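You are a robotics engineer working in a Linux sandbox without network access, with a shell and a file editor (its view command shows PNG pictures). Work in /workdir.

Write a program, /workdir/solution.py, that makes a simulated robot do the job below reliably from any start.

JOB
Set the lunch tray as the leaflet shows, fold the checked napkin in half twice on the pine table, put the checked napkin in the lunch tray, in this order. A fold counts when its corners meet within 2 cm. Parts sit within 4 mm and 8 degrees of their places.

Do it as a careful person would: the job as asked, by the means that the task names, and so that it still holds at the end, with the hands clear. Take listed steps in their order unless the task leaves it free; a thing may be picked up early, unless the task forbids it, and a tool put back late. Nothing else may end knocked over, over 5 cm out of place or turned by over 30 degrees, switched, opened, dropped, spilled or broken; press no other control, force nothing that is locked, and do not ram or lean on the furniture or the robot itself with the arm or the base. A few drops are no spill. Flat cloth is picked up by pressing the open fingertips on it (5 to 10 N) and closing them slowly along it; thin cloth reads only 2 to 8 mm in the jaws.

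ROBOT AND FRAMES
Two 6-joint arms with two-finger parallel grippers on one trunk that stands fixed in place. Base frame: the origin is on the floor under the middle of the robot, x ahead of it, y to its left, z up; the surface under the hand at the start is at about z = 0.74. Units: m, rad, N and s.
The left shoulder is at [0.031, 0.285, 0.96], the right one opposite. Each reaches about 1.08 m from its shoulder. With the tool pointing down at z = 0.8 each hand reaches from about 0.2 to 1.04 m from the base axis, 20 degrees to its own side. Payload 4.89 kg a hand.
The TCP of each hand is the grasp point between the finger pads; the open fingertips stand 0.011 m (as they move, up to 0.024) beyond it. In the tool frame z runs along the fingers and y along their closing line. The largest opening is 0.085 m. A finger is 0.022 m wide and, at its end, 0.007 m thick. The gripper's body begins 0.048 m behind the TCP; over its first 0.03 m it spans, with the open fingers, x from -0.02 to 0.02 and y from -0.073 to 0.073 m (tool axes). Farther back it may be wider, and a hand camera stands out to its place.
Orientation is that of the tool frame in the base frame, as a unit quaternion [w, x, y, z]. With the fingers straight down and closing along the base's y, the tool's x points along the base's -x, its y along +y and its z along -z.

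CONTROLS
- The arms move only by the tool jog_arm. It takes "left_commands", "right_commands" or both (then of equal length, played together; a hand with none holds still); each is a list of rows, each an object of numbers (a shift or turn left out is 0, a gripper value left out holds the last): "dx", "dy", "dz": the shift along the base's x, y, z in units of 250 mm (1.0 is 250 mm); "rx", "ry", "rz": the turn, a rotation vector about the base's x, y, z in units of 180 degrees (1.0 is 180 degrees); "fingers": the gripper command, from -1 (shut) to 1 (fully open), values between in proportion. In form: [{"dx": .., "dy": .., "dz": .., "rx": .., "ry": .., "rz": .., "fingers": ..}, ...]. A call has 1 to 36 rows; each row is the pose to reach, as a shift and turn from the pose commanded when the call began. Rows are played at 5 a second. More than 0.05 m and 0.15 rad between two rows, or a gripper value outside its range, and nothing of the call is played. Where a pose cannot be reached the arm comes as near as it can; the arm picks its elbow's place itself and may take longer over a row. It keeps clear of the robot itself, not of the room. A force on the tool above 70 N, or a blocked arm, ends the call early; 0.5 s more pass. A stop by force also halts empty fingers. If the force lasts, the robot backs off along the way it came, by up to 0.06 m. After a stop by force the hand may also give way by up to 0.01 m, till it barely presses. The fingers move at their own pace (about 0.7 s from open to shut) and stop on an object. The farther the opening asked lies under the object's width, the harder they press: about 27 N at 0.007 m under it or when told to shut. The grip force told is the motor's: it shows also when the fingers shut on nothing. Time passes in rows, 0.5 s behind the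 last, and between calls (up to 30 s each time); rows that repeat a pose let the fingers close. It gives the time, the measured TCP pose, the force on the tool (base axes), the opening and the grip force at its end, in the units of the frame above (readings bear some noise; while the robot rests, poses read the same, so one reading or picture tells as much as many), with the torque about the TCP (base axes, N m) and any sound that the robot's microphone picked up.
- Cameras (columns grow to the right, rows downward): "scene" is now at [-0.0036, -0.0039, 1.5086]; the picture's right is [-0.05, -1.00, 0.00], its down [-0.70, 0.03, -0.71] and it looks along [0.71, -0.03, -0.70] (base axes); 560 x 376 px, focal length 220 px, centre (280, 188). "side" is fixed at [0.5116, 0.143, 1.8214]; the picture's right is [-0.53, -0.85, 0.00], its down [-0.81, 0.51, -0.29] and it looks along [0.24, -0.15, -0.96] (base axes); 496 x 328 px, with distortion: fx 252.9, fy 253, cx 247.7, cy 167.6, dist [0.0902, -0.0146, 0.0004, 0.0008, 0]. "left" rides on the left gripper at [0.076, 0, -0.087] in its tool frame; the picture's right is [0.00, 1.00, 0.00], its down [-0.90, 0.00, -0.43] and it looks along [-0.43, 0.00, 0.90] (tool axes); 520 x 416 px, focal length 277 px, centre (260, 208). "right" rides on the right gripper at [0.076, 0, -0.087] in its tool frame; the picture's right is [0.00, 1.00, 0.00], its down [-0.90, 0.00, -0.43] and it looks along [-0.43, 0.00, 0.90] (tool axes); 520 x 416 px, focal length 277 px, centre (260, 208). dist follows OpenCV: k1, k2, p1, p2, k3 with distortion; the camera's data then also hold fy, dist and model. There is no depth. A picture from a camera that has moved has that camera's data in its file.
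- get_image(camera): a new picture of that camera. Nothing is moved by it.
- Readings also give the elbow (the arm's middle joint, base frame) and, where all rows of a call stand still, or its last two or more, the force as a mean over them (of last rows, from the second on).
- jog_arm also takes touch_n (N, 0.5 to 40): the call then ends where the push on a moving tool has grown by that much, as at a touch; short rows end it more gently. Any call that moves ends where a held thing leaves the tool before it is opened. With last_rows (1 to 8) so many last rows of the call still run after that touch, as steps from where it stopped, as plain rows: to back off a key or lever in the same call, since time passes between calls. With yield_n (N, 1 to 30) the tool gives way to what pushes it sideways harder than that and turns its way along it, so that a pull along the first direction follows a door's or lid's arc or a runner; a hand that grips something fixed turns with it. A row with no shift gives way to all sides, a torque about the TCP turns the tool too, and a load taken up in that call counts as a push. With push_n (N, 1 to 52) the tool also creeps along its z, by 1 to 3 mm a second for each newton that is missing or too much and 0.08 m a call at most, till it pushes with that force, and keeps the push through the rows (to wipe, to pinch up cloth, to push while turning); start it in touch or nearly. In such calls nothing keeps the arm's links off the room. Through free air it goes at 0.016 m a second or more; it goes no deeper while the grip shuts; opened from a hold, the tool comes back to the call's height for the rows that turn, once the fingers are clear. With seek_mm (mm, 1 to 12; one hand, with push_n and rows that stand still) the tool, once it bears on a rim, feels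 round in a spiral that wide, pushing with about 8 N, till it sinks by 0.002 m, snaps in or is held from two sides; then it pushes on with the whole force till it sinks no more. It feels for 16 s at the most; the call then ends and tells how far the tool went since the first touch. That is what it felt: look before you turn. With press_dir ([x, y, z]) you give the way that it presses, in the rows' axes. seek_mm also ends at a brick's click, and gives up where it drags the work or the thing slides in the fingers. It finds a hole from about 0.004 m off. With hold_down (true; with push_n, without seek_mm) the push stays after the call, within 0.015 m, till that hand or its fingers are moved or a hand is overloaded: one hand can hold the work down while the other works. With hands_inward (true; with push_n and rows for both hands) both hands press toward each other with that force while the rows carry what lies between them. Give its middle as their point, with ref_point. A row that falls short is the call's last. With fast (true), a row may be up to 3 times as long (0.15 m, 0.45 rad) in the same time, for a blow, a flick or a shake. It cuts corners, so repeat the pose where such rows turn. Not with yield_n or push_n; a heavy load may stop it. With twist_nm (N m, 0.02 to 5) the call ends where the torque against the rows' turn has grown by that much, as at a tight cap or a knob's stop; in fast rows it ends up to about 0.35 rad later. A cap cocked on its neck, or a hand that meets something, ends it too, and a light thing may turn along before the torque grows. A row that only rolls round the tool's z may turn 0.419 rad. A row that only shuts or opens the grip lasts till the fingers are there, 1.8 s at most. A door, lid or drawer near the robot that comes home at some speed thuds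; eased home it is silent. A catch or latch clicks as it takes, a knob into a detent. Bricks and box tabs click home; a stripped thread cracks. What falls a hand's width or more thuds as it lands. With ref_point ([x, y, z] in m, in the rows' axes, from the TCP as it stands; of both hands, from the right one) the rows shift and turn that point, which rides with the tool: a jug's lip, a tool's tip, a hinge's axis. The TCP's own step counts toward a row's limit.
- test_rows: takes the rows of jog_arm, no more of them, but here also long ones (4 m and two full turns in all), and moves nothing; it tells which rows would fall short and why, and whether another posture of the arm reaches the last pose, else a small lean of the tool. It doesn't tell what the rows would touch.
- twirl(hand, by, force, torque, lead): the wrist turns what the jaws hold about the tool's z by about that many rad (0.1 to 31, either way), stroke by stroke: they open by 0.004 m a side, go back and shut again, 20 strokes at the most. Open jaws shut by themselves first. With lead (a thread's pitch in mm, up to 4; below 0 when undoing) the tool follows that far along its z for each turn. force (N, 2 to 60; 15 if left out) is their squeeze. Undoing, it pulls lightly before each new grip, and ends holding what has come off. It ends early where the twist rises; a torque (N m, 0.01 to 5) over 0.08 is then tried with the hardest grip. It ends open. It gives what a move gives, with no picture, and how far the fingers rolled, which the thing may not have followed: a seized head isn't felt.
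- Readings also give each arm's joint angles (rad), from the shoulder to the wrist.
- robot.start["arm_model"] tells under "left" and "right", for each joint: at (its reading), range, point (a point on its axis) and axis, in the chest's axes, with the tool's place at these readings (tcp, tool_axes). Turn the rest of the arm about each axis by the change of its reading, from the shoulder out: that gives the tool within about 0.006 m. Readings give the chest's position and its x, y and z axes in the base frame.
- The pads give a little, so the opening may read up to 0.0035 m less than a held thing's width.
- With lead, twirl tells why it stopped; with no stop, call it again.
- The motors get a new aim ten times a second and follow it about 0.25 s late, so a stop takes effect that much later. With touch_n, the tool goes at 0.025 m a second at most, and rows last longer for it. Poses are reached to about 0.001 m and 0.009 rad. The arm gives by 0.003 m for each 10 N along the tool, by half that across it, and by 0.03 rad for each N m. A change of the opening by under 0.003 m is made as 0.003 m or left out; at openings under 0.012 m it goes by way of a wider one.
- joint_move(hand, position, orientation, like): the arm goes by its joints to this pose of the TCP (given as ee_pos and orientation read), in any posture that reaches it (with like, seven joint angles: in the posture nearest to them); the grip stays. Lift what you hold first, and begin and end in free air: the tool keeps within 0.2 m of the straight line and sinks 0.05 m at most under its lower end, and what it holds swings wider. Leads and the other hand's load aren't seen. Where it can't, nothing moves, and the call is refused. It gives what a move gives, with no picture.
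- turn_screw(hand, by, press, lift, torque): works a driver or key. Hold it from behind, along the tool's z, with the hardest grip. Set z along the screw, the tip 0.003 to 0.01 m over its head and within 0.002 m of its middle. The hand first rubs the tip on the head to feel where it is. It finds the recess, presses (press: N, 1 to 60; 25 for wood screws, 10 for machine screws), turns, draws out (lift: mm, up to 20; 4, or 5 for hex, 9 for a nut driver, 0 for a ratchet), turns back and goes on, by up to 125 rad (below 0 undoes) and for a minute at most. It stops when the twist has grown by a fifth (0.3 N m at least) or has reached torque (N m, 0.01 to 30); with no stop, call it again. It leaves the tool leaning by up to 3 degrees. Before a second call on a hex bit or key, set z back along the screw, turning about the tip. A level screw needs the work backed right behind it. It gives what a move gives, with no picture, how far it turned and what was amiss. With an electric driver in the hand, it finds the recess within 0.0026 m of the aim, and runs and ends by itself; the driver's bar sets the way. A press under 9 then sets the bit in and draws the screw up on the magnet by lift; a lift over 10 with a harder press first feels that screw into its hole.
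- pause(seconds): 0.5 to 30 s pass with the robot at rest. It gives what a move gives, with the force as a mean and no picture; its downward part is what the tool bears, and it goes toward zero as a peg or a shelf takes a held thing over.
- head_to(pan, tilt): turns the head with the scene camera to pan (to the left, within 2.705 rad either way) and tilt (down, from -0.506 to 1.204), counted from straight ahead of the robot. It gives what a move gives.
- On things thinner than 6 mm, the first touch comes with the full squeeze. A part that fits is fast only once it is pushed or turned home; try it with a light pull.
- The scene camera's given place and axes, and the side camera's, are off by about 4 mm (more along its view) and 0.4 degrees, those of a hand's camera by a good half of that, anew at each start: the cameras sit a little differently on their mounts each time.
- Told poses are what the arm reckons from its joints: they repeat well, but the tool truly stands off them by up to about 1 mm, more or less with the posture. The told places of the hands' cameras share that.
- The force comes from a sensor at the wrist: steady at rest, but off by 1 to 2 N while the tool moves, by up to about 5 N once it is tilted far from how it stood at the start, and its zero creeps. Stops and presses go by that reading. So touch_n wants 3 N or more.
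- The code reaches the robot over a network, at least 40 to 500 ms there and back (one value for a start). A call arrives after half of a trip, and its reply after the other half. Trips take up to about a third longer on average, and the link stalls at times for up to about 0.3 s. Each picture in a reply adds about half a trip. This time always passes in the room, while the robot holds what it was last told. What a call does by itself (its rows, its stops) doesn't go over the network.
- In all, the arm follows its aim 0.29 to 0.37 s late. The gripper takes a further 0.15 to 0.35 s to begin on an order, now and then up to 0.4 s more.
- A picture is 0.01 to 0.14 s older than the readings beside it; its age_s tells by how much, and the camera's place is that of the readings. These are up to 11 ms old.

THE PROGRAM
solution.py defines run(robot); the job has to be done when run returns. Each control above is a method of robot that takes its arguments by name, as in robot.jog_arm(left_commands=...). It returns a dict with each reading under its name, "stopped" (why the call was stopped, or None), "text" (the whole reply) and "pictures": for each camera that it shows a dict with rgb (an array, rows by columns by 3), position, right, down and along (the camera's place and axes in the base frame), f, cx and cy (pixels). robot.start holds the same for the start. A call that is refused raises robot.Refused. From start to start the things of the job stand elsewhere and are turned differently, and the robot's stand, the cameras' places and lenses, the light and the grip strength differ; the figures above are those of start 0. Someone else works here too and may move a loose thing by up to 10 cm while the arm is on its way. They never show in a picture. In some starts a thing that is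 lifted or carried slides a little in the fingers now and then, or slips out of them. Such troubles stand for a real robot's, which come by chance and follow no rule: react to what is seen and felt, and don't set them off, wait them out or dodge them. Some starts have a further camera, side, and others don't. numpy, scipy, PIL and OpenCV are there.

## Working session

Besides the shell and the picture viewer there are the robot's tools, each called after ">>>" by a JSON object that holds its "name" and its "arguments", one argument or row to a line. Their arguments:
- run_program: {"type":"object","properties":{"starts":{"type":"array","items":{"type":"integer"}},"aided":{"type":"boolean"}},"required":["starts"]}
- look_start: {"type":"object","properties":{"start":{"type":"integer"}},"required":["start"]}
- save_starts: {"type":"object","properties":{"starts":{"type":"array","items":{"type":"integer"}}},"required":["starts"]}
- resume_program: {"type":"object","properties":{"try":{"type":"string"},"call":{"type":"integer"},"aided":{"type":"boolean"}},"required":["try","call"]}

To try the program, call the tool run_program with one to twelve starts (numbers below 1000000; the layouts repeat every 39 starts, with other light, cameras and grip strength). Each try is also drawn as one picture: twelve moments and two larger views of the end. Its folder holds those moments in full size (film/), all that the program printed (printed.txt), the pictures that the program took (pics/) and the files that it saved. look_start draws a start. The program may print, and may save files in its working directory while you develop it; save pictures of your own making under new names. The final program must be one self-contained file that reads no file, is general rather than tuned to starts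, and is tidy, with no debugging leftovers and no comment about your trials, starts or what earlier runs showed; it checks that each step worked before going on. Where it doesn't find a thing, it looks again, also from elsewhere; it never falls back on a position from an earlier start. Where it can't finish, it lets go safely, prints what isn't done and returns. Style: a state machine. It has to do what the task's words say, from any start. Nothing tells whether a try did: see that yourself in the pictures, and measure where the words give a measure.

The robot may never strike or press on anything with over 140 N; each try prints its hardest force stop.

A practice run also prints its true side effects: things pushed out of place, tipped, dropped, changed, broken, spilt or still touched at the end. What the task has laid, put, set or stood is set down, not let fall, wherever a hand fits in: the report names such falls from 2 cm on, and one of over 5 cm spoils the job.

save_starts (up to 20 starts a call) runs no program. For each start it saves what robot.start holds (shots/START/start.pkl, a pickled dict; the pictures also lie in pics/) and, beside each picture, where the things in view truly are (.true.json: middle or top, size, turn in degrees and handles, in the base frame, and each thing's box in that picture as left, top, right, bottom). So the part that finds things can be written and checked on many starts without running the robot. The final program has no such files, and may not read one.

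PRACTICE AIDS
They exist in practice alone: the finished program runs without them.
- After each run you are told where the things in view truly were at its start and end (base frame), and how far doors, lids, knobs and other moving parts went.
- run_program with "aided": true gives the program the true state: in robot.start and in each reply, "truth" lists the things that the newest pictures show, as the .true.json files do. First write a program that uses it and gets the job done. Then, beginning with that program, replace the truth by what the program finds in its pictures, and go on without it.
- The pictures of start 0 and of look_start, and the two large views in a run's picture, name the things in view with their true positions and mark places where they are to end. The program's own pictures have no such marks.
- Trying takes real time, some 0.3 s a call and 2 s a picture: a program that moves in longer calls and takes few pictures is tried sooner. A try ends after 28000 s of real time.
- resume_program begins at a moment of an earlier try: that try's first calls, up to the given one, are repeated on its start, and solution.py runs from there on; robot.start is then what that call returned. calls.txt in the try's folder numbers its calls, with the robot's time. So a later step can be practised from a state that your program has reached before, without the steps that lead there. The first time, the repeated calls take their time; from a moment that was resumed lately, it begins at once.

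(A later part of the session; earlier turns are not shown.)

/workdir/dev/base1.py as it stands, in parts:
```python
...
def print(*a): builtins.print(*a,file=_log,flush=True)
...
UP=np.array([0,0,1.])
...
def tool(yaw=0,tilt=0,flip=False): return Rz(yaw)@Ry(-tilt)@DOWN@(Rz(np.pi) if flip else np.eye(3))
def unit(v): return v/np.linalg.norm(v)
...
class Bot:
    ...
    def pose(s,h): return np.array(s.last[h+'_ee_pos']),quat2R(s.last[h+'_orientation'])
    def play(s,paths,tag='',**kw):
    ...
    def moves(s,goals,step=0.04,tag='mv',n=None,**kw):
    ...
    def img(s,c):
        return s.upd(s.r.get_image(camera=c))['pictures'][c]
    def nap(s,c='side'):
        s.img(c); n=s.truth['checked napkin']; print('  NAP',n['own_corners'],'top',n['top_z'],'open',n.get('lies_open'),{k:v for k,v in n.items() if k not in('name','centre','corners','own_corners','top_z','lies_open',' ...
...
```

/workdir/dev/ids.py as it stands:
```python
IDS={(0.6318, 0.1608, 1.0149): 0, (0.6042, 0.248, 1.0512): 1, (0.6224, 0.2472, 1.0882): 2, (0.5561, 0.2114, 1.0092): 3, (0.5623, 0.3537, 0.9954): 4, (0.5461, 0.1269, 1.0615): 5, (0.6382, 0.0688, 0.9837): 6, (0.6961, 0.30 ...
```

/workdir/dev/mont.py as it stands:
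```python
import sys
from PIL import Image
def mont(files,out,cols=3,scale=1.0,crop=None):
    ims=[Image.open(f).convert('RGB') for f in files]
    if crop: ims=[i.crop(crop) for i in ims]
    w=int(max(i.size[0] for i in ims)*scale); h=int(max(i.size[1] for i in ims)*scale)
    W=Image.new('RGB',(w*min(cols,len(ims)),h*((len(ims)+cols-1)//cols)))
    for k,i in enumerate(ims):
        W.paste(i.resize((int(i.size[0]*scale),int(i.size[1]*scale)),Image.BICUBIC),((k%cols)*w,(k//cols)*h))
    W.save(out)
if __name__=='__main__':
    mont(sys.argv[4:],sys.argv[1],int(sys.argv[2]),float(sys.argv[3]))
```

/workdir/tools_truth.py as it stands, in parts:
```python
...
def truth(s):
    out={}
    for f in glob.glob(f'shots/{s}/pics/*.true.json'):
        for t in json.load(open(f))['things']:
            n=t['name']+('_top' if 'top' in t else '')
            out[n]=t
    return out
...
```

>>> {"name": "run_program", "arguments": {
  "starts": [18,23,2,24,25,17],
  "aided": true
}}

```text
start 18: the program ran to its end; ended at 20 s after 21 calls; force stops 0; side effects: none; picture: runs/007_start18/film.png
truly, at the start (base frame, m): olive jar middle [0.589, -0.348, 0.766], turned 166.0 degrees; tiramisu jar middle [0.544, -0.04, 0.771], turned 24.0 degrees; small glass middle [0.588, -0.421, 0.777], turned -95.0 degrees; lemonade bottle middle [0.789, -0.385, 0.809], turned 47.0 degrees; salt cellar middle [0.706, -0.325, 0.768], turned 158.0 degrees; pepper pot middle [0.531, -0.266, 0.768], turned -74.0 degrees; checked napkin middle [0.695, 0.271, 0.74], its own corners [[0.544, 0.453, 0.741], [0.517, 0.131, 0.741], [0.838, 0.097, 0.741], [0.865, 0.419, 0.741]], 100% lying open; pine table top [0.842, 0.08, 0.74], turned -90.0 degrees; lunch tray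 top [0.713, -0.123, 0.746], turned -90.0 degrees; lunch tray middle [0.744, -0.145, 0.754], turned -90.0 degrees
truly, at the end (base frame, m): olive jar middle [0.589, -0.348, 0.766], turned 166.0 degrees; tiramisu jar middle [0.544, -0.04, 0.771], turned 24.0 degrees; small glass middle [0.588, -0.421, 0.777], turned -95.0 degrees; lemonade bottle middle [0.789, -0.385, 0.809], turned 47.0 degrees; salt cellar middle [0.706, -0.325, 0.768], turned 158.0 degrees; pepper pot middle [0.531, -0.266, 0.768], turned -74.0 degrees; checked napkin middle [0.692, 0.273, 0.74], its own corners [[0.542, 0.453, 0.741], [0.516, 0.132, 0.741], [0.835, 0.099, 0.741], [0.861, 0.421, 0.741]], 100% lying open; pine table top [0.842, 0.08, 0.74], turned -90.0 degrees; lunch tray top [0.713, -0.123, 0.746], turned -90.0 degrees; leaflet middle [1.042, 0.009, 0.873], turned -85.0 degrees; lunch tray middle [0.744, -0.145, 0.754], turned -90.0 degrees

start 23: the program ran to its end; ended at 25 s after 21 calls; force stops 0; side effects: none; picture: runs/007_start23/film.png
truly, at the start (base frame, m): olive jar middle [0.603, -0.427, 0.766], turned -148.0 degrees; tiramisu jar middle [0.547, -0.054, 0.771], turned 22.0 degrees; small glass middle [0.655, -0.333, 0.777], turned -47.0 degrees; lemonade bottle middle [0.728, -0.435, 0.809], turned -79.0 degrees; salt cellar middle [0.855, -0.348, 0.768], turned -61.0 degrees; pepper pot middle [0.561, -0.247, 0.768], turned 19.0 degrees; checked napkin middle [0.7, 0.26, 0.74], its own corners [[0.514, 0.406, 0.741], [0.554, 0.086, 0.741], [0.875, 0.119, 0.741], [0.835, 0.44, 0.741]], 100% lying open; pine table top [0.842, 0.08, 0.74], turned -90.0 degrees; lunch tray top [0.713, -0.123, 0.746], turned -90.0 degrees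; lunch tray middle [0.744, -0.145, 0.754], turned -90.0 degrees
truly, at the end (base frame, m): olive jar middle [0.603, -0.427, 0.766], turned -148.0 degrees; tiramisu jar middle [0.547, -0.054, 0.771], turned 22.0 degrees; small glass middle [0.655, -0.333, 0.777], turned -47.0 degrees; lemonade bottle middle [0.728, -0.435, 0.809], turned -79.0 degrees; salt cellar middle [0.855, -0.348, 0.768], turned -61.0 degrees; checked napkin middle [0.697, 0.26, 0.74], its own corners [[0.516, 0.404, 0.741], [0.555, 0.087, 0.741], [0.873, 0.12, 0.741], [0.832, 0.44, 0.741]], 100% lying open; pine table top [0.842, 0.08, 0.74], turned -90.0 degrees; lunch tray top [0.713, -0.123, 0.746], turned -90.0 degrees; leaflet middle [1.007, 0.172, 0.873], turned -92.0 degrees; lunch tray middle [0.744, -0.145, 0.754], turned -90.0 degrees

start 2: the program ran to its end; ended at 26 s after 21 calls; force stops 0; side effects: lunch napkin is still touched; picture: runs/007_start2/film.png
truly, at the start (base frame, m): olive jar middle [0.555, -0.007, 0.766], turned 163.0 degrees; tiramisu jar middle [0.675, -0.296, 0.771], turned -157.0 degrees; small glass middle [0.881, -0.418, 0.777], turned -56.0 degrees; lemonade bottle middle [0.637, -0.374, 0.809], turned 116.0 degrees; salt cellar middle [0.753, -0.314, 0.768], turned -166.0 degrees; pepper pot middle [0.531, -0.127, 0.768], turned -122.0 degrees; checked napkin middle [0.737, 0.284, 0.74], its own corners [[0.6, 0.477, 0.741], [0.549, 0.157, 0.741], [0.866, 0.1, 0.741], [0.918, 0.419, 0.741]], 100% lying open; pine table top [0.842, 0.13, 0.74], turned -90.0 degrees; lunch tray top [0.713, -0.073, 0.746], turned -90.0 degrees; lunch tray middle [0.744, -0.095, 0.754], turned -90.0 degrees
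truly, at the end (base frame, m): olive jar middle [0.555, -0.007, 0.766], turned 163.0 degrees; tiramisu jar middle [0.675, -0.296, 0.771], turned -157.0 degrees; small glass middle [0.881, -0.418, 0.777], turned -56.0 degrees; lemonade bottle middle [0.637, -0.374, 0.809], turned 116.0 degrees; salt cellar middle [0.753, -0.314, 0.768], turned -166.0 degrees; pepper pot middle [0.531, -0.127, 0.768], turned -122.0 degrees; checked napkin middle [0.64, 0.384, 0.746], its own corners [[0.706, 0.55, 0.745], [0.51, 0.328, 0.741], [0.773, 0.242, 0.741], [0.634, 0.532, 0.741]], 52% lying open; pine table top [0.842, 0.13, 0.74], turned -90.0 degrees; lunch tray top [0.713, -0.073, 0.746], turned -90.0 degrees; lunch tray middle [0.744, -0.095, 0.754], turned -90.0 degrees; leaflet middle [1.078, 0.071, 0.873], turned -87.0 degrees

start 24: the program ran to its end; ended at 21 s after 21 calls; force stops 0; side effects: none; picture: runs/007_start24/film.png
truly, at the start (base frame, m): olive jar middle [0.54, -0.182, 0.766], turned 23.0 degrees; tiramisu jar middle [0.544, -0.001, 0.771], turned -44.0 degrees; small glass middle [0.655, -0.274, 0.777], turned -80.0 degrees; lemonade bottle middle [0.764, -0.302, 0.809], turned -69.0 degrees; salt cellar middle [0.544, -0.076, 0.768], turned 98.0 degrees; pepper pot middle [0.544, -0.273, 0.768], turned 139.0 degrees; checked napkin middle [0.724, 0.273, 0.74], its own corners [[0.548, 0.429, 0.741], [0.569, 0.107, 0.741], [0.891, 0.122, 0.741], [0.87, 0.444, 0.741]], 100% lying open; pine table top [0.842, 0.13, 0.74], turned -90.0 degrees; lunch tray top [0.713, -0.073, 0.746], turned -90.0 degrees; lunch tray middle [0.744, -0.095, 0.754], turned -90.0 degrees
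truly, at the end (base frame, m): olive jar middle [0.54, -0.182, 0.766], turned 23.0 degrees; tiramisu jar middle [0.544, -0.001, 0.771], turned -44.0 degrees; small glass middle [0.655, -0.274, 0.777], turned -80.0 degrees; lemonade bottle middle [0.764, -0.302, 0.809], turned -69.0 degrees; salt cellar middle [0.544, -0.076, 0.768], turned 98.0 degrees; checked napkin middle [0.721, 0.27, 0.74], its own corners [[0.547, 0.426, 0.742], [0.57, 0.108, 0.741], [0.886, 0.118, 0.741], [0.866, 0.441, 0.741]], 100% lying open; pine table top [0.842, 0.13, 0.74], turned -90.0 degrees; lunch tray top [0.713, -0.073, 0.746], turned -90.0 degrees; lunch tray middle [0.744, -0.095, 0.754], turned -90.0 degrees; leaflet middle [1.07, 0.198, 0.873], turned -89.0 degrees

start 25: the program ran to its end; ended at 20 s after 21 calls; force stops 0; side effects: none; picture: runs/007_start25/film.png
truly, at the start (base frame, m): olive jar middle [0.599, -0.348, 0.766], turned -88.0 degrees; tiramisu jar middle [0.508, -0.046, 0.771], turned -168.0 degrees; small glass middle [0.555, -0.198, 0.777], turned 147.0 degrees; lemonade bottle middle [0.789, -0.288, 0.809], turned -147.0 degrees; salt cellar middle [0.784, -0.381, 0.768], turned -44.0 degrees; pepper pot middle [0.556, 0.031, 0.768], turned -38.0 degrees; checked napkin middle [0.701, 0.268, 0.74], its own corners [[0.56, 0.458, 0.741], [0.515, 0.138, 0.741], [0.834, 0.086, 0.741], [0.879, 0.406, 0.741]], 100% lying open; pine table top [0.842, 0.13, 0.74], turned -90.0 degrees; lunch tray top [0.713, -0.073, 0.746], turned -90.0 degrees; lunch tray middle [0.744, -0.095, 0.754], turned -90.0 degrees
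truly, at the end (base frame, m): tiramisu jar middle [0.508, -0.046, 0.771], turned -168.0 degrees; small glass middle [0.555, -0.198, 0.777], turned 147.0 degrees; lemonade bottle middle [0.789, -0.288, 0.809], turned -147.0 degrees; salt cellar middle [0.784, -0.381, 0.768], turned -44.0 degrees; pepper pot middle [0.556, 0.031, 0.768], turned -38.0 degrees; checked napkin middle [0.7, 0.268, 0.74], its own corners [[0.563, 0.456, 0.742], [0.516, 0.139, 0.741], [0.832, 0.086, 0.741], [0.877, 0.406, 0.741]], 100% lying open; pine table top [0.842, 0.13, 0.74], turned -90.0 degrees; lunch tray top [0.713, -0.073, 0.746], turned -90.0 degrees; lunch tray middle [0.744, -0.095, 0.754], turned -90.0 degrees; leaflet middle [1.062, 0.166, 0.873], turned -97.0 degrees

start 17: the program ran to its end; ended at 23 s after 21 calls; force stops 0; side effects: none; picture: runs/007_start17/film.png
truly, at the start (base frame, m): olive jar middle [0.569, -0.483, 0.766], turned -28.0 degrees; tiramisu jar middle [0.547, -0.122, 0.771], turned -64.0 degrees; small glass middle [0.558, -0.406, 0.777], turned -90.0 degrees; lemonade bottle middle [0.823, -0.479, 0.809], turned 50.0 degrees; salt cellar middle [0.523, -0.271, 0.768], turned -81.0 degrees; pepper pot middle [0.655, -0.425, 0.768], turned 121.0 degrees; checked napkin middle [0.742, 0.099, 0.74], its own corners [[0.543, 0.225, 0.741], [0.615, -0.09, 0.741], [0.931, -0.024, 0.741], [0.858, 0.291, 0.741]], 100% lying open; pine table top [0.842, -0.02, 0.74], turned -90.0 degrees; lunch tray top [0.713, -0.223, 0.746], turned -90.0 degrees; lunch tray middle [0.744, -0.245, 0.754], turned -90.0 degrees
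truly, at the end (base frame, m): olive jar middle [0.569, -0.483, 0.766], turned -28.0 degrees; tiramisu jar middle [0.547, -0.122, 0.771], turned -64.0 degrees; small glass middle [0.558, -0.406, 0.777], turned -90.0 degrees; lemonade bottle middle [0.823, -0.479, 0.809], turned 50.0 degrees; salt cellar middle [0.523, -0.271, 0.768], turned -81.0 degrees; pepper pot middle [0.655, -0.425, 0.768], turned 121.0 degrees; checked napkin middle [0.738, 0.098, 0.74], its own corners [[0.543, 0.223, 0.741], [0.612, -0.09, 0.741], [0.927, -0.024, 0.741], [0.854, 0.291, 0.741]], 100% lying open; pine table top [0.842, -0.02, 0.74], turned -90.0 degrees; lunch tray top [0.713, -0.223, 0.746], turned -90.0 degrees; leaflet middle [1.039, -0.118, 0.873], turned -103.0 degrees; lunch tray middle [0.744, -0.245, 0.754], turned -90.0 degrees
```

```bash
cd /workdir; for d in runs/007*; do echo $d; grep -e RESULT -e pinch -e stopped -e '^arc' $(find $d -name log.txt) | cut -c1-130; done; python3 - <<'E'
import sys,glob; sys.path.insert(0,'dev')
from mont import mont
F=[]
for s in [18, 23, 2, 24, 25, 17]:
    F+=[f for f in sorted(glob.glob(f'runs/007_start{s}/pics/*.png')) if ('left' in f or 'right' in f) and '/000' not in f]
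mont(F,'tmp/a.png',8,1.5,(180,150,340,280))
E
```

```text
runs/007_start17
pinch l [0.5576 0.2144 0.77  ] -> [0.5571, 0.2139, 0.7652] None t 8.1 F [-1.7, -0.7, 7.1] gap 0.0 22.2 wall 22.9
pinch r [ 0.6237 -0.0754  0.7699] -> [0.6234, -0.0756, 0.7653] None t 8.1 F [-2.0, 0.0, 7.2] gap 0.0 16.6 wall 22.9
arc l [0.8938 0.282  0.7821] -> [0.8199, 0.2697, 0.8648] None t 18.1 F [-0.8, 0.9, -0.2] gap 0.0 21.5 wall 6.3
arc r [ 0.8938 -0.015   0.7821] -> [0.8067, -0.0288, 0.87] None t 18.1 F [-0.5, 0.0, 0.7] gap 0.0 16.5 wall 6.3
RESULT 0.012 0.01 0.4 0.76 [-311.  -68.    0.] [-315.  -66.    0.]
runs/007_start18
pinch l [0.5551 0.4389 0.7705] -> [0.555, 0.4388, 0.7653] None t 7.3 F [-2.4, -0.3, 7.4] gap 0.0 21.8 wall 18.2
pinch r [0.5302 0.1421 0.77  ] -> [0.5302, 0.143, 0.7655] None t 7.3 F [-2.1, 0.2, 6.3] gap 0.0 19.8 wall 18.2
arc l [0.842  0.4084 0.774 ] -> [0.8315, 0.4006, 0.8103] None t 16.2 F [-0.3, -0.2, 0.2] gap 0.0 21.6 wall 7.0
arc r [0.842  0.1116 0.774 ] -> [0.8193, 0.1001, 0.8243] None t 16.2 F [-0.1, 0.8, 0.0] gap 0.0 20.0 wall 7.0
RESULT 0.012 0.01 0 0.75 [-319.   32.    0.] [-319.   33.    0.]
runs/007_start2
pinch l [0.6226 0.4599 0.7689] -> [0.6219, 0.4598, 0.7652] None t 9.1 F [-1.7, 0.5, 7.6] gap 0.0019 6.7 wall 19.1
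pinch r [0.5759 0.1654 0.7701] -> [0.5758, 0.1657, 0.7656] None t 9.1 F [-2.1, 0.0, 5.8] gap 0.0 0.7 wall 19.1
arc l [0.7095 0.5408 0.774 ] -> [0.71, 0.5405, 0.7741] None t 20.9 F [-0.1, 0.0, 0.5] gap 0.0019 6.8 wall 24.6
arc r [0.7095 0.2432 0.774 ] -> [0.7081, 0.2413, 0.7733] None t 20.9 F [-0.3, -0.8, 0.2] gap 0.0 0.0 wall 24.6
RESULT 0.025 0.01 0 0.75 [72. 18.  4.] [-263.   86.    0.]
runs/007_start23
pinch l [0.533  0.3949 0.7696] -> [0.5335, 0.3954, 0.7655] None t 8.4 F [-2.2, -0.9, 7.6] gap 0.0 0.5 wall 19.2
pinch r [0.5701 0.1008 0.7705] -> [0.5705, 0.1011, 0.7653] None t 8.4 F [-2.9, -0.4, 8.2] gap 0.0 0.5 wall 19.2
arc l [0.8465 0.4283 0.774 ] -> [0.8219, 0.4145, 0.8283] None t 19.5 F [-0.2, -0.3, 0.2] gap 0.0 0.1 wall 6.1
arc r [0.8465 0.1317 0.774 ] -> [0.8073, 0.1134, 0.8397] None t 19.5 F [-0.3, -0.6, 0.6] gap 0.0 0.0 wall 6.1
RESULT 0.018 0.01 0 0.75 [-316.  -36.    0.] [-318.  -33.    0.]
runs/007_start24
pinch l [0.5668 0.4171 0.7699] -> [0.5672, 0.4168, 0.7656] None t 8.9 F [-1.7, 0.1, 4.4] gap 0.0 13.2 wall 17.2
pinch r [0.5855 0.1215 0.7697] -> [0.5855, 0.1221, 0.7648] None t 8.9 F [-2.0, -0.4, 7.3] gap 0.0 36.2 wall 17.2
arc l [0.8793 0.4271 0.7721] -> [0.7475, 0.4119, 0.8796] None t 17.1 F [0.9, -0.3, -0.6] gap 0.0 12.6 wall 5.5
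arc r [0.8793 0.1319 0.7721] -> [0.7308, 0.1143, 0.8836] None t 17.1 F [0.1, -0.3, -0.4] gap 0.0 36.2 wall 5.5
RESULT 0.018 0.01 0.4 0.75 [-319.  -15.    1.] [-316.  -10.    0.]
runs/007_start25
pinch l [0.5763 0.4416 0.7698] -> [0.5755, 0.4417, 0.7642] None t 7.6 F [-2.0, 0.3, 7.6] gap 0.0 0.8 wall 21.5
pinch r [0.5346 0.1475 0.7703] -> [0.5341, 0.1488, 0.7651] None t 7.6 F [-1.7, 0.6, 7.5] gap 0.0 28.2 wall 21.5
mv l [0.5755 0.4417 0.7942] -> [0.5752, 0.4413, 0.7882] stopped in row 3 (left hand): the held thing left the tool; the commanded 
mv r [0.5341 0.1488 0.7951] -> [0.5342, 0.1476, 0.7894] stopped in row 3 (left hand): the held thing left the tool; the commanded 
arc l [0.8485 0.3939 0.784 ] -> [0.8376, 0.393, 0.82] None t 16.4 F [-0.2, -0.1, -0.3] gap 0.0 0.2 wall 7.2
arc r [0.8485 0.0981 0.784 ] -> [0.822, 0.0948, 0.835] None t 16.4 F [0.4, 0.8, -0.2] gap 0.0 28.4 wall 7.2
RESULT 0.018 0.0 0 0.76 [-314.   50.    1.] [-316.   53.    0.]
```

View /workdir/tmp/a.png

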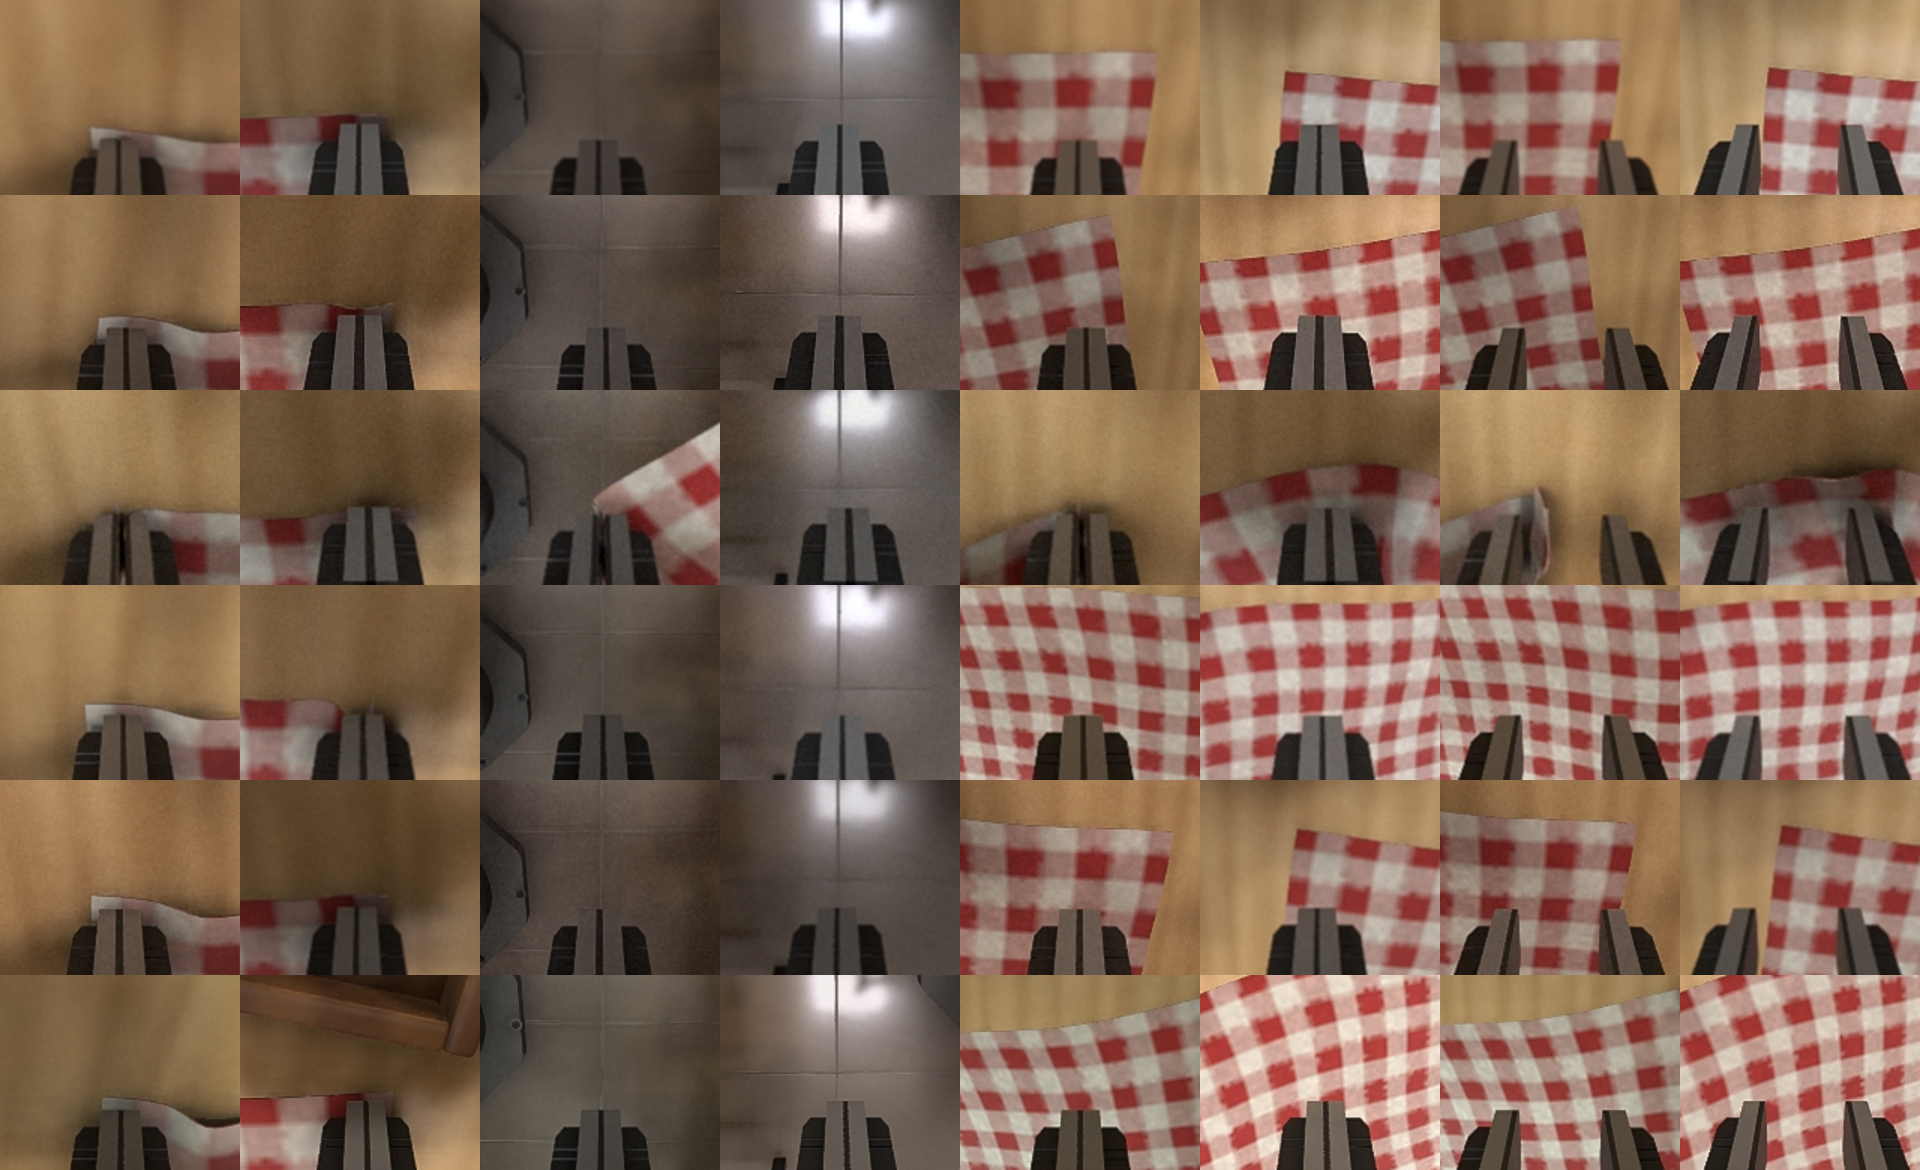

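```bash
cd /workdir; cat > dev/exp4.py <<'E'
def run(robot):
    b=Bot(robot)
    sid=IDS[tuple(robot.start['left_ee_pos'])]
    ins,tilt,gap={18:(0.0,0,0.035),23:(0.005,0,0.035),2:(-0.004,0,0.035),24:(0.006,0.85,0.035),25:(0.012,0.85,0.035)}[sid]
    C=b.nap(); tb=np.array(b.truth['pine table_top']['top'])
    ex=unit(C[3]-C[0]); ey=unit(C[0]-C[1]); yaw=np.arctan2(ex[1],ex[0])
    H=('left','right'); sg={'left':1,'right':-1}
    R0=tool(yaw,tilt)
    def tipoff(R,t): return 0.024*R[:,2]+(0.011*R[:,0] if t else 0)
    g={'left':C[0]+ins*ex-(gap/2+0.008)*ey,'right':C[1]+ins*ex+(gap/2+0.008)*ey}
    b.moves({h:(g[h]+0.16*UP-tipoff(R0,tilt),R0,gap) for h in H})
    b.moves({h:(g[h]+0.005*UP-tipoff(R0,tilt),R0,gap) for h in H})
    P={h:b.pose(h)[0] for h in H}
    n=7
    b.play({h:[(P[h],R0,gap)]*3+[(P[h]-sg[h]*ey*gap/2*min(1,(i+1)/n),R0,gap*max(0,1-(i+1)/n)) for i in range(n+1)] for h in H},'pinch',push_n=7,press_dir=[0,0,-1])
    b.img('left'); b.img('right'); b.nap()
    P={h:b.pose(h)[0] for h in H}
    b.moves({h:(P[h]+0.03*UP,R0,0) for h in H},step=0.015)
    w=np.linalg.norm(P['left']-P['right']); xe=tb[0]-0.355
    yc=tb[1]-0.095+0.04+0.16
    Q={h:np.array([xe-0.09,yc+sg[h]*w/2,0.776]) for h in H}
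    Rr=tool(0,tilt)
    b.moves({h:(Q[h]-tipoff(Rr,tilt),Rr,0) for h in H},step=0.025)
    b.img('left'); b.img('right'); C=b.nap()
    xf=(C[2][0]+C[3][0])/2-0.003; dy=(C[2][1]+C[3][1])/2-yc
    x0=Q['left'][0]; N=20; zr=0.75
    path={h:[] for h in H}
    for i in range(1,N+1):
        a=i/N*np.pi
        for h in H:
            Rt=tool(0,tilt*(1-i/N))
            tip=np.array([x0+(xf-x0)*(1-np.cos(a))/2,Q[h][1]+dy*i/N,0.776*(1-i/N)+zr*i/N+0.11*np.sin(a)])
            path[h].append((tip-tipoff(Rt,tilt),Rt,0))
    b.play(path,'arc'); b.img('left'); b.img('right'); b.nap()
    b.moves({h:(b.pose(h)[0]+[0,sg[h]*0.012,0],None,0.035) for h in H},n=4)
    b.moves({h:(b.pose(h)[0]+0.05*UP,None,None) for h in H},step=0.015)
    b.img('left'); b.img('right'); C=b.nap()
    print('RESULT',ins,tilt,gap,(C[0]-C[3])*1000,(C[1]-C[2])*1000)
E
cat dev/base1.py dev/ids.py dev/exp4.py > solution.py; cat > dev/show.py <<'E'
import sys,glob,subprocess; sys.path.insert(0,'dev')
from mont import mont
import re
def last(): return max(int(d.split('/')[1].split('_')[0]) for d in glob.glob('runs/*'))
n=last(); F=[]
cols=int(sys.argv[1]); sc=float(sys.argv[2]); crop=eval(sys.argv[3]); pat=sys.argv[4]
for s in sys.argv[5:]:
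    d=f'runs/{n:03d}_start{s}'
    print(d)
    for l in open(glob.glob(d+'/**/log.txt',recursive=True)[0]):
        if re.search(pat,l): print('  ',l.rstrip()[:150])
    F+=[f for f in sorted(glob.glob(d+'/pics/*.png')) if ('left' in f or 'right' in f) and '/000' not in f]
mont(F,'tmp/a.png',cols,sc,crop)
E
```

```text
(no output)
```

>>> {"name": "run_program", "arguments": {
  "starts": [18,23,2,24,25],
  "aided": true
}}

```text
start 18: the program ran to its end; ended at 21 s after 21 calls; force stops 0; side effects: none; picture: runs/008_start18/film.png
truly, at the start (base frame, m): olive jar middle [0.589, -0.348, 0.766], turned 166.0 degrees; tiramisu jar middle [0.544, -0.04, 0.771], turned 24.0 degrees; small glass middle [0.588, -0.421, 0.777], turned -95.0 degrees; lemonade bottle middle [0.789, -0.385, 0.809], turned 47.0 degrees; salt cellar middle [0.706, -0.325, 0.768], turned 158.0 degrees; pepper pot middle [0.531, -0.266, 0.768], turned -74.0 degrees; checked napkin middle [0.695, 0.271, 0.74], its own corners [[0.544, 0.453, 0.741], [0.517, 0.131, 0.741], [0.838, 0.097, 0.741], [0.865, 0.419, 0.741]], 100% lying open; pine table top [0.842, 0.08, 0.74], turned -90.0 degrees; lunch tray top [0.713, -0.123, 0.746], turned -90.0 degrees; lunch tray middle [0.744, -0.145, 0.754], turned -90.0 degrees
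truly, at the end (base frame, m): olive jar middle [0.589, -0.348, 0.766], turned 166.0 degrees; tiramisu jar middle [0.544, -0.04, 0.771], turned 24.0 degrees; small glass middle [0.588, -0.421, 0.777], turned -95.0 degrees; lemonade bottle middle [0.789, -0.385, 0.809], turned 47.0 degrees; salt cellar middle [0.706, -0.325, 0.768], turned 158.0 degrees; pepper pot middle [0.531, -0.266, 0.768], turned -74.0 degrees; checked napkin middle [0.666, 0.183, 0.743], its own corners [[0.704, 0.338, 0.742], [0.7, 0.045, 0.742], [0.706, 0.024, 0.741], [0.699, 0.347, 0.741]], 51% lying open; pine table top [0.842, 0.08, 0.74], turned -90.0 degrees; lunch tray top [0.713, -0.123, 0.746], turned -90.0 degrees; lunch tray middle [0.744, -0.145, 0.754], turned -90.0 degrees; leaflet middle [1.042, 0.009, 0.873], turned -85.0 degrees

start 23: the program ran to its end; ended at 27 s after 21 calls; force stops 0; side effects: none; picture: runs/008_start23/film.png
truly, at the start (base frame, m): olive jar middle [0.603, -0.427, 0.766], turned -148.0 degrees; tiramisu jar middle [0.547, -0.054, 0.771], turned 22.0 degrees; small glass middle [0.655, -0.333, 0.777], turned -47.0 degrees; lemonade bottle middle [0.728, -0.435, 0.809], turned -79.0 degrees; salt cellar middle [0.855, -0.348, 0.768], turned -61.0 degrees; pepper pot middle [0.561, -0.247, 0.768], turned 19.0 degrees; checked napkin middle [0.7, 0.26, 0.74], its own corners [[0.514, 0.406, 0.741], [0.554, 0.086, 0.741], [0.875, 0.119, 0.741], [0.835, 0.44, 0.741]], 100% lying open; pine table top [0.842, 0.08, 0.74], turned -90.0 degrees; lunch tray top [0.713, -0.123, 0.746], turned -90.0 degrees; lunch tray middle [0.744, -0.145, 0.754], turned -90.0 degrees
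truly, at the end (base frame, m): olive jar middle [0.603, -0.427, 0.766], turned -148.0 degrees; tiramisu jar middle [0.547, -0.054, 0.771], turned 22.0 degrees; small glass middle [0.655, -0.333, 0.777], turned -47.0 degrees; lemonade bottle middle [0.728, -0.435, 0.809], turned -79.0 degrees; salt cellar middle [0.855, -0.348, 0.768], turned -61.0 degrees; checked napkin middle [0.666, 0.18, 0.743], its own corners [[0.695, 0.334, 0.743], [0.69, 0.052, 0.742], [0.699, 0.02, 0.741], [0.695, 0.344, 0.741]], 51% lying open; pine table top [0.842, 0.08, 0.74], turned -90.0 degrees; lunch tray top [0.713, -0.123, 0.746], turned -90.0 degrees; lunch tray middle [0.744, -0.145, 0.754], turned -90.0 degrees; leaflet middle [1.007, 0.172, 0.873], turned -92.0 degrees

start 2: the program ran to its end; ended at 26 s after 21 calls; force stops 0; side effects: none; picture: runs/008_start2/film.png
truly, at the start (base frame, m): olive jar middle [0.555, -0.007, 0.766], turned 163.0 degrees; tiramisu jar middle [0.675, -0.296, 0.771], turned -157.0 degrees; small glass middle [0.881, -0.418, 0.777], turned -56.0 degrees; lemonade bottle middle [0.637, -0.374, 0.809], turned 116.0 degrees; salt cellar middle [0.753, -0.314, 0.768], turned -166.0 degrees; pepper pot middle [0.531, -0.127, 0.768], turned -122.0 degrees; checked napkin middle [0.737, 0.284, 0.74], its own corners [[0.6, 0.477, 0.741], [0.549, 0.157, 0.741], [0.866, 0.1, 0.741], [0.918, 0.419, 0.741]], 100% lying open; pine table top [0.842, 0.13, 0.74], turned -90.0 degrees; lunch tray top [0.713, -0.073, 0.746], turned -90.0 degrees; lunch tray middle [0.744, -0.095, 0.754], turned -90.0 degrees
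truly, at the end (base frame, m): olive jar middle [0.555, -0.007, 0.766], turned 163.0 degrees; tiramisu jar middle [0.675, -0.296, 0.771], turned -157.0 degrees; small glass middle [0.881, -0.418, 0.777], turned -56.0 degrees; lemonade bottle middle [0.637, -0.374, 0.809], turned 116.0 degrees; salt cellar middle [0.753, -0.314, 0.768], turned -166.0 degrees; pepper pot middle [0.531, -0.127, 0.768], turned -122.0 degrees; checked napkin middle [0.669, 0.227, 0.743], its own corners [[0.708, 0.378, 0.743], [0.705, 0.087, 0.743], [0.706, 0.067, 0.741], [0.705, 0.39, 0.741]], 51% lying open; pine table top [0.842, 0.13, 0.74], turned -90.0 degrees; lunch tray top [0.713, -0.073, 0.746], turned -90.0 degrees; lunch tray middle [0.744, -0.095, 0.754], turned -90.0 degrees; leaflet middle [1.078, 0.071, 0.873], turned -87.0 degrees

start 24: the program crashed; ended at 12 s after 13 calls; force stops 0; side effects: lunch napkin is still touched; picture: runs/008_start24/film.png
truly, at the start (base frame, m): olive jar middle [0.54, -0.182, 0.766], turned 23.0 degrees; tiramisu jar middle [0.544, -0.001, 0.771], turned -44.0 degrees; small glass middle [0.655, -0.274, 0.777], turned -80.0 degrees; lemonade bottle middle [0.764, -0.302, 0.809], turned -69.0 degrees; salt cellar middle [0.544, -0.076, 0.768], turned 98.0 degrees; pepper pot middle [0.544, -0.273, 0.768], turned 139.0 degrees; checked napkin middle [0.724, 0.273, 0.74], its own corners [[0.548, 0.429, 0.741], [0.569, 0.107, 0.741], [0.891, 0.122, 0.741], [0.87, 0.444, 0.741]], 100% lying open; pine table top [0.842, 0.13, 0.74], turned -90.0 degrees; lunch tray top [0.713, -0.073, 0.746], turned -90.0 degrees; lunch tray middle [0.744, -0.095, 0.754], turned -90.0 degrees
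truly, at the end (base frame, m): olive jar middle [0.54, -0.182, 0.766], turned 23.0 degrees; tiramisu jar middle [0.544, -0.001, 0.771], turned -44.0 degrees; small glass middle [0.655, -0.274, 0.777], turned -80.0 degrees; lemonade bottle middle [0.764, -0.302, 0.809], turned -69.0 degrees; salt cellar middle [0.544, -0.076, 0.768], turned 98.0 degrees; pepper pot middle [0.544, -0.273, 0.768], turned 139.0 degrees; checked napkin middle [0.658, 0.256, 0.745], its own corners [[0.503, 0.386, 0.764], [0.506, 0.13, 0.761], [0.815, 0.098, 0.741], [0.81, 0.421, 0.741]], 96% lying open; pine table top [0.842, 0.13, 0.74], turned -90.0 degrees; lunch tray top [0.713, -0.073, 0.746], turned -90.0 degrees; lunch tray middle [0.744, -0.095, 0.754], turned -90.0 degrees
Traceback (most recent call last):
  File "solution.py", line 94, in run
    b.play(path,'arc'); b.img('left'); b.img('right'); b.nap()
    ~~~~~~^^^^^^^^^^^^
  File "solution.py", line 36, in play
    rep=s.upd(s.r.jog_arm(**cm,**kw))
              ~~~~~~~~~~~^^^^^^^^^^^
Refused: row 1 steps farther than a row can; nothing moved

start 25: the program crashed; ended at 14 s after 13 calls; force stops 0; side effects: lunch napkin is still touched; picture: runs/008_start25/film.png
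truly, at the start (base frame, m): olive jar middle [0.599, -0.348, 0.766], turned -88.0 degrees; tiramisu jar middle [0.508, -0.046, 0.771], turned -168.0 degrees; small glass middle [0.555, -0.198, 0.777], turned 147.0 degrees; lemonade bottle middle [0.789, -0.288, 0.809], turned -147.0 degrees; salt cellar middle [0.784, -0.381, 0.768], turned -44.0 degrees; pepper pot middle [0.556, 0.031, 0.768], turned -38.0 degrees; checked napkin middle [0.701, 0.268, 0.74], its own corners [[0.56, 0.458, 0.741], [0.515, 0.138, 0.741], [0.834, 0.086, 0.741], [0.879, 0.406, 0.741]], 100% lying open; pine table top [0.842, 0.13, 0.74], turned -90.0 degrees; lunch tray top [0.713, -0.073, 0.746], turned -90.0 degrees; lunch tray middle [0.744, -0.095, 0.754], turned -90.0 degrees
truly, at the end (base frame, m): olive jar middle [0.599, -0.348, 0.766], turned -88.0 degrees; tiramisu jar middle [0.508, -0.046, 0.771], turned -168.0 degrees; small glass middle [0.555, -0.198, 0.777], turned 147.0 degrees; lemonade bottle middle [0.789, -0.288, 0.809], turned -147.0 degrees; salt cellar middle [0.784, -0.381, 0.768], turned -44.0 degrees; pepper pot middle [0.556, 0.031, 0.768], turned -38.0 degrees; checked napkin middle [0.671, 0.276, 0.743], its own corners [[0.5, 0.403, 0.76], [0.511, 0.122, 0.741], [0.834, 0.121, 0.741], [0.815, 0.444, 0.741]], 98% lying open; pine table top [0.842, 0.13, 0.74], turned -90.0 degrees; lunch tray top [0.713, -0.073, 0.746], turned -90.0 degrees; lunch tray middle [0.744, -0.095, 0.754], turned -90.0 degrees
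Traceback (most recent call last):
  File "solution.py", line 94, in run
    b.play(path,'arc'); b.img('left'); b.img('right'); b.nap()
    ~~~~~~^^^^^^^^^^^^
  File "solution.py", line 36, in play
    rep=s.upd(s.r.jog_arm(**cm,**kw))
              ~~~~~~~~~~~^^^^^^^^^^^
Refused: row 1 steps farther than a row can; nothing moved
```

```bash
cd /workdir; python3 dev/show.py 8 1.0 "(140,100,380,290)" "RESULT|pinch|stopped|^arc" 18 23 2 24 25
```

```text
runs/008_start18
   pinch l [0.5399 0.4103 0.7701] -> [0.5403, 0.4106, 0.7657] None t 7.7 F [1.1, 1.2, 4.7] gap 0.0015 19.1 wall 7.9
   pinch r [0.521  0.1737 0.7695] -> [0.5216, 0.1742, 0.7655] None t 7.7 F [-0.6, -1.9, 7.7] gap 0.0015 26.4 wall 7.9
   arc l [0.7045 0.3071 0.774 ] -> [0.705, 0.3074, 0.7744] None t 17.0 F [0.2, 0.0, 0.3] gap 0.0015 18.9 wall 32.3
   arc r [0.7045 0.0699 0.774 ] -> [0.7048, 0.0699, 0.774] None t 17.0 F [-0.6, 0.2, -0.7] gap 0.0015 26.6 wall 32.3
   RESULT 0.0 0 0.035 [ 5. -9.  1.] [-6. 21.  1.]
runs/008_start23
   pinch l [0.5247 0.3636 0.77  ] -> [0.5247, 0.3644, 0.7655] None t 9.2 F [-0.2, 1.8, 6.9] gap 0.0017 44.0 wall 9.3
   pinch r [0.5543 0.1293 0.7703] -> [0.5558, 0.1284, 0.7655] None t 9.2 F [0.1, -2.4, 7.6] gap 0.0017 44.0 wall 9.3
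   arc l [0.6995 0.3035 0.774 ] -> [0.6992, 0.3039, 0.7739] None t 20.6 F [-0.3, -0.4, 0.1] gap 0.0017 43.8 wall 24.7
   arc r [0.6995 0.0655 0.774 ] -> [0.6995, 0.066, 0.7751] None t 20.6 F [-1.1, -0.3, 0.6] gap 0.0017 43.5 wall 24.7
   RESULT 0.005 0 0.035 [  0. -10.   2.] [-9. 32.  1.]
runs/008_start2
   pinch l [0.5886 0.4362 0.7704] -> [0.5896, 0.4371, 0.7651] None t 10.8 F [0.5, 1.8, 6.5] gap 0.0017 20.8 wall 8.3
   pinch r [0.5523 0.2007 0.77  ] -> [0.5525, 0.2008, 0.7656] None t 10.8 F [-0.2, -2.6, 7.9] gap 0.0017 20.8 wall 8.3
   arc l [0.708  0.3486 0.774 ] -> [0.708, 0.3478, 0.7738] None t 21.3 F [-0.2, 0.3, 0.7] gap 0.0017 20.9 wall 27.3
   arc r [0.708  0.1094 0.774 ] -> [0.7083, 0.1096, 0.7741] None t 21.3 F [0.5, 0.0, 0.5] gap 0.0017 20.6 wall 27.3
   RESULT -0.004 0 0.035 [  3. -12.   2.] [-1. 20.  2.]
runs/008_start24
   pinch l [0.5462 0.3848 0.7704] -> [0.5463, 0.3851, 0.7655] None t 7.8 F [-1.1, 1.4, 5.7] gap 0.0018 44.7 wall 8.0
   pinch r [0.5612 0.1493 0.7704] -> [0.5618, 0.1487, 0.7637] None t 7.8 F [-1.5, -1.1, 8.0] gap 0.0018 44.8 wall 8.0
runs/008_start25
   pinch l [0.5544 0.4154 0.7695] -> [0.5546, 0.4155, 0.7643] None t 9.9 F [0.9, 2.9, 7.3] gap 0.0016 35.6 wall 7.7
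   pinch r [0.5217 0.1811 0.7702] -> [0.5217, 0.1813, 0.7658] None t 9.9 F [-0.4, 1.8, 4.6] gap 0.0 28.6 wall 7.7
```

View /workdir/tmp/a.png

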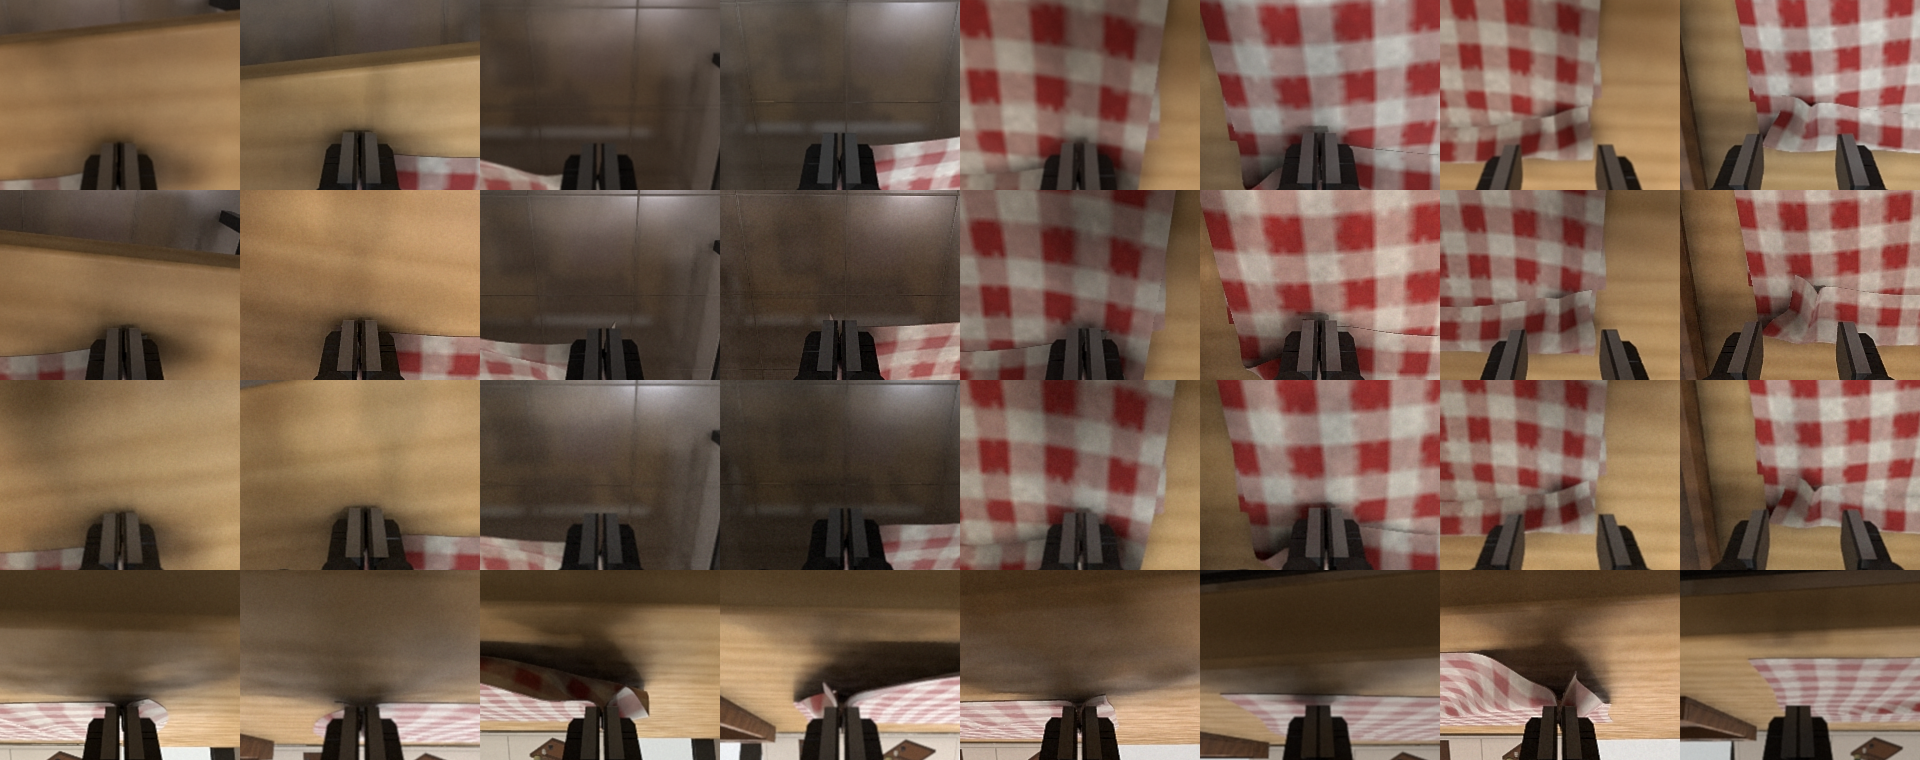

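```bash
cd /workdir; cat > dev/exp5.py <<'E'
def dense(pts,step):
    out=[]
    for a,b in zip(pts[:-1],pts[1:]):
        n=int(np.ceil(np.linalg.norm(b-a)/step))
        out+=[a+(b-a)*(i+1)/n for i in range(n)]
    return out
def run(robot):
    b=Bot(robot)
    sid=IDS[tuple(robot.start['left_ee_pos'])]
    mode,ins,gap,tilt,push={18:('y',0.0,0.035,0,0),23:('y',0.0,0.035,0,2),2:('y',0.0,0.035,0.5,2),24:('x',0,0.035,0,2),25:('y',0,0.028,0,0)}[sid]
    C=b.nap(); tb=np.array(b.truth['pine table_top']['top'])
    ex=unit(C[3]-C[0]); ey=unit(C[0]-C[1]); yaw=np.arctan2(ex[1],ex[0])
    H=('left','right'); sg={'left':1,'right':-1}
    def RR(h,yaw,tilt): return tool(yaw,tilt) if mode=='y' else tool(yaw-sg[h]*np.pi/2)
    def tipoff(R): return 0.024*R[:,2]+(0.011*R[:,0] if tilt else 0)
    if tilt: ins=0.004
    if mode=='y': g={'left':C[0]+ins*ex-(gap/2+0.006)*ey,'right':C[1]+ins*ex+(gap/2+0.006)*ey}; sh={h:-sg[h]*ey for h in H}
    else: g={'left':C[0]+0.021*ex-0.012*ey,'right':C[1]+0.021*ex+0.012*ey}; sh={h:ex for h in H}
    R0={h:RR(h,yaw,tilt) for h in H}
    b.moves({h:(g[h]+0.16*UP-tipoff(R0[h]),R0[h],gap) for h in H})
    b.moves({h:(g[h]+0.005*UP-tipoff(R0[h]),R0[h],gap) for h in H})
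    P={h:b.pose(h)[0] for h in H}
    n=7
    b.play({h:[(P[h],R0[h],gap)]*3+[(P[h]+sh[h]*gap/2*min(1,(i+1)/n),R0[h],gap*max(0,1-(i+1)/n)) for i in range(n+1)] for h in H},'pinch',push_n=7,press_dir=[0,0,-1])
    b.nap()
    P={h:b.pose(h)[0] for h in H}
    b.moves({h:(P[h]+0.03*UP,R0[h],0) for h in H},step=0.015)
    w=np.linalg.norm(P['left']-P['right']); xe=tb[0]-0.355
    yc=tb[1]-0.095+0.04+0.16
    Q={h:np.array([xe-(0.09 if not tilt else 0.04),yc+sg[h]*w/2,0.776]) for h in H}
    b.moves({h:(Q[h]-tipoff(RR(h,0,tilt)),RR(h,0,tilt),0) for h in H},step=0.025)
    C=b.nap()
    xf=(C[2][0]+C[3][0])/2-(0.003 if mode=='y' else 0.035); dy=(C[2][1]+C[3][1])/2-yc
    x0=Q['left'][0]
    pts=dense([np.array(p) for p in ([x0,0,0.776],[x0+0.10,dy*0.3,0.85],[x0+0.16,dy/2,0.85],[xf-0.05,dy,0.77],[xf,dy,0.752])],0.02)
    path={h:[] for h in H}
    for i,p in enumerate(pts):
        for h in H:
            Rt=RR(h,0,tilt*max(0,1-(i+1)/len(pts)*1.3))
            path[h].append((p+[0,Q[h][1],0]-tipoff(Rt),Rt,0))
    b.play(path,'arc'); b.img('left'); b.img('right'); b.nap()
    if push:
        b.moves({h:(b.pose(h)[0]-0.005*UP,None,0) for h in H},n=2)
        P={h:b.pose(h) for h in H}
        out={h:np.array([0,sg[h]*0.02,0]) if mode=='y' else np.array([0.055,0,0]) for h in H}
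        go=0.04 if mode=='y' else 0.015
        b.play({h:[(*P[h],0)]*4+[(P[h][0]+out[h]*(i+1)/7,P[h][1],go*min(1,(i+1)/(7 if mode=='y' else 3))) for i in range(7)] for h in H},'spread',push_n=push)
    else:
        b.moves({h:(b.pose(h)[0]+[0,sg[h]*0.012,0],None,0.035) for h in H},n=4)
    b.img('left'); b.img('right'); b.nap()
    b.moves({h:(b.pose(h)[0]+0.05*UP,None,None) for h in H},step=0.015)
    b.img('left'); b.img('right'); C=b.nap()
    print('RESULT',mode,ins,gap,tilt,push,(C[0]-C[3])*1000,(C[1]-C[2])*1000)
E
cat dev/base1.py dev/ids.py dev/exp5.py > solution.py
```

```text
(no output)
```

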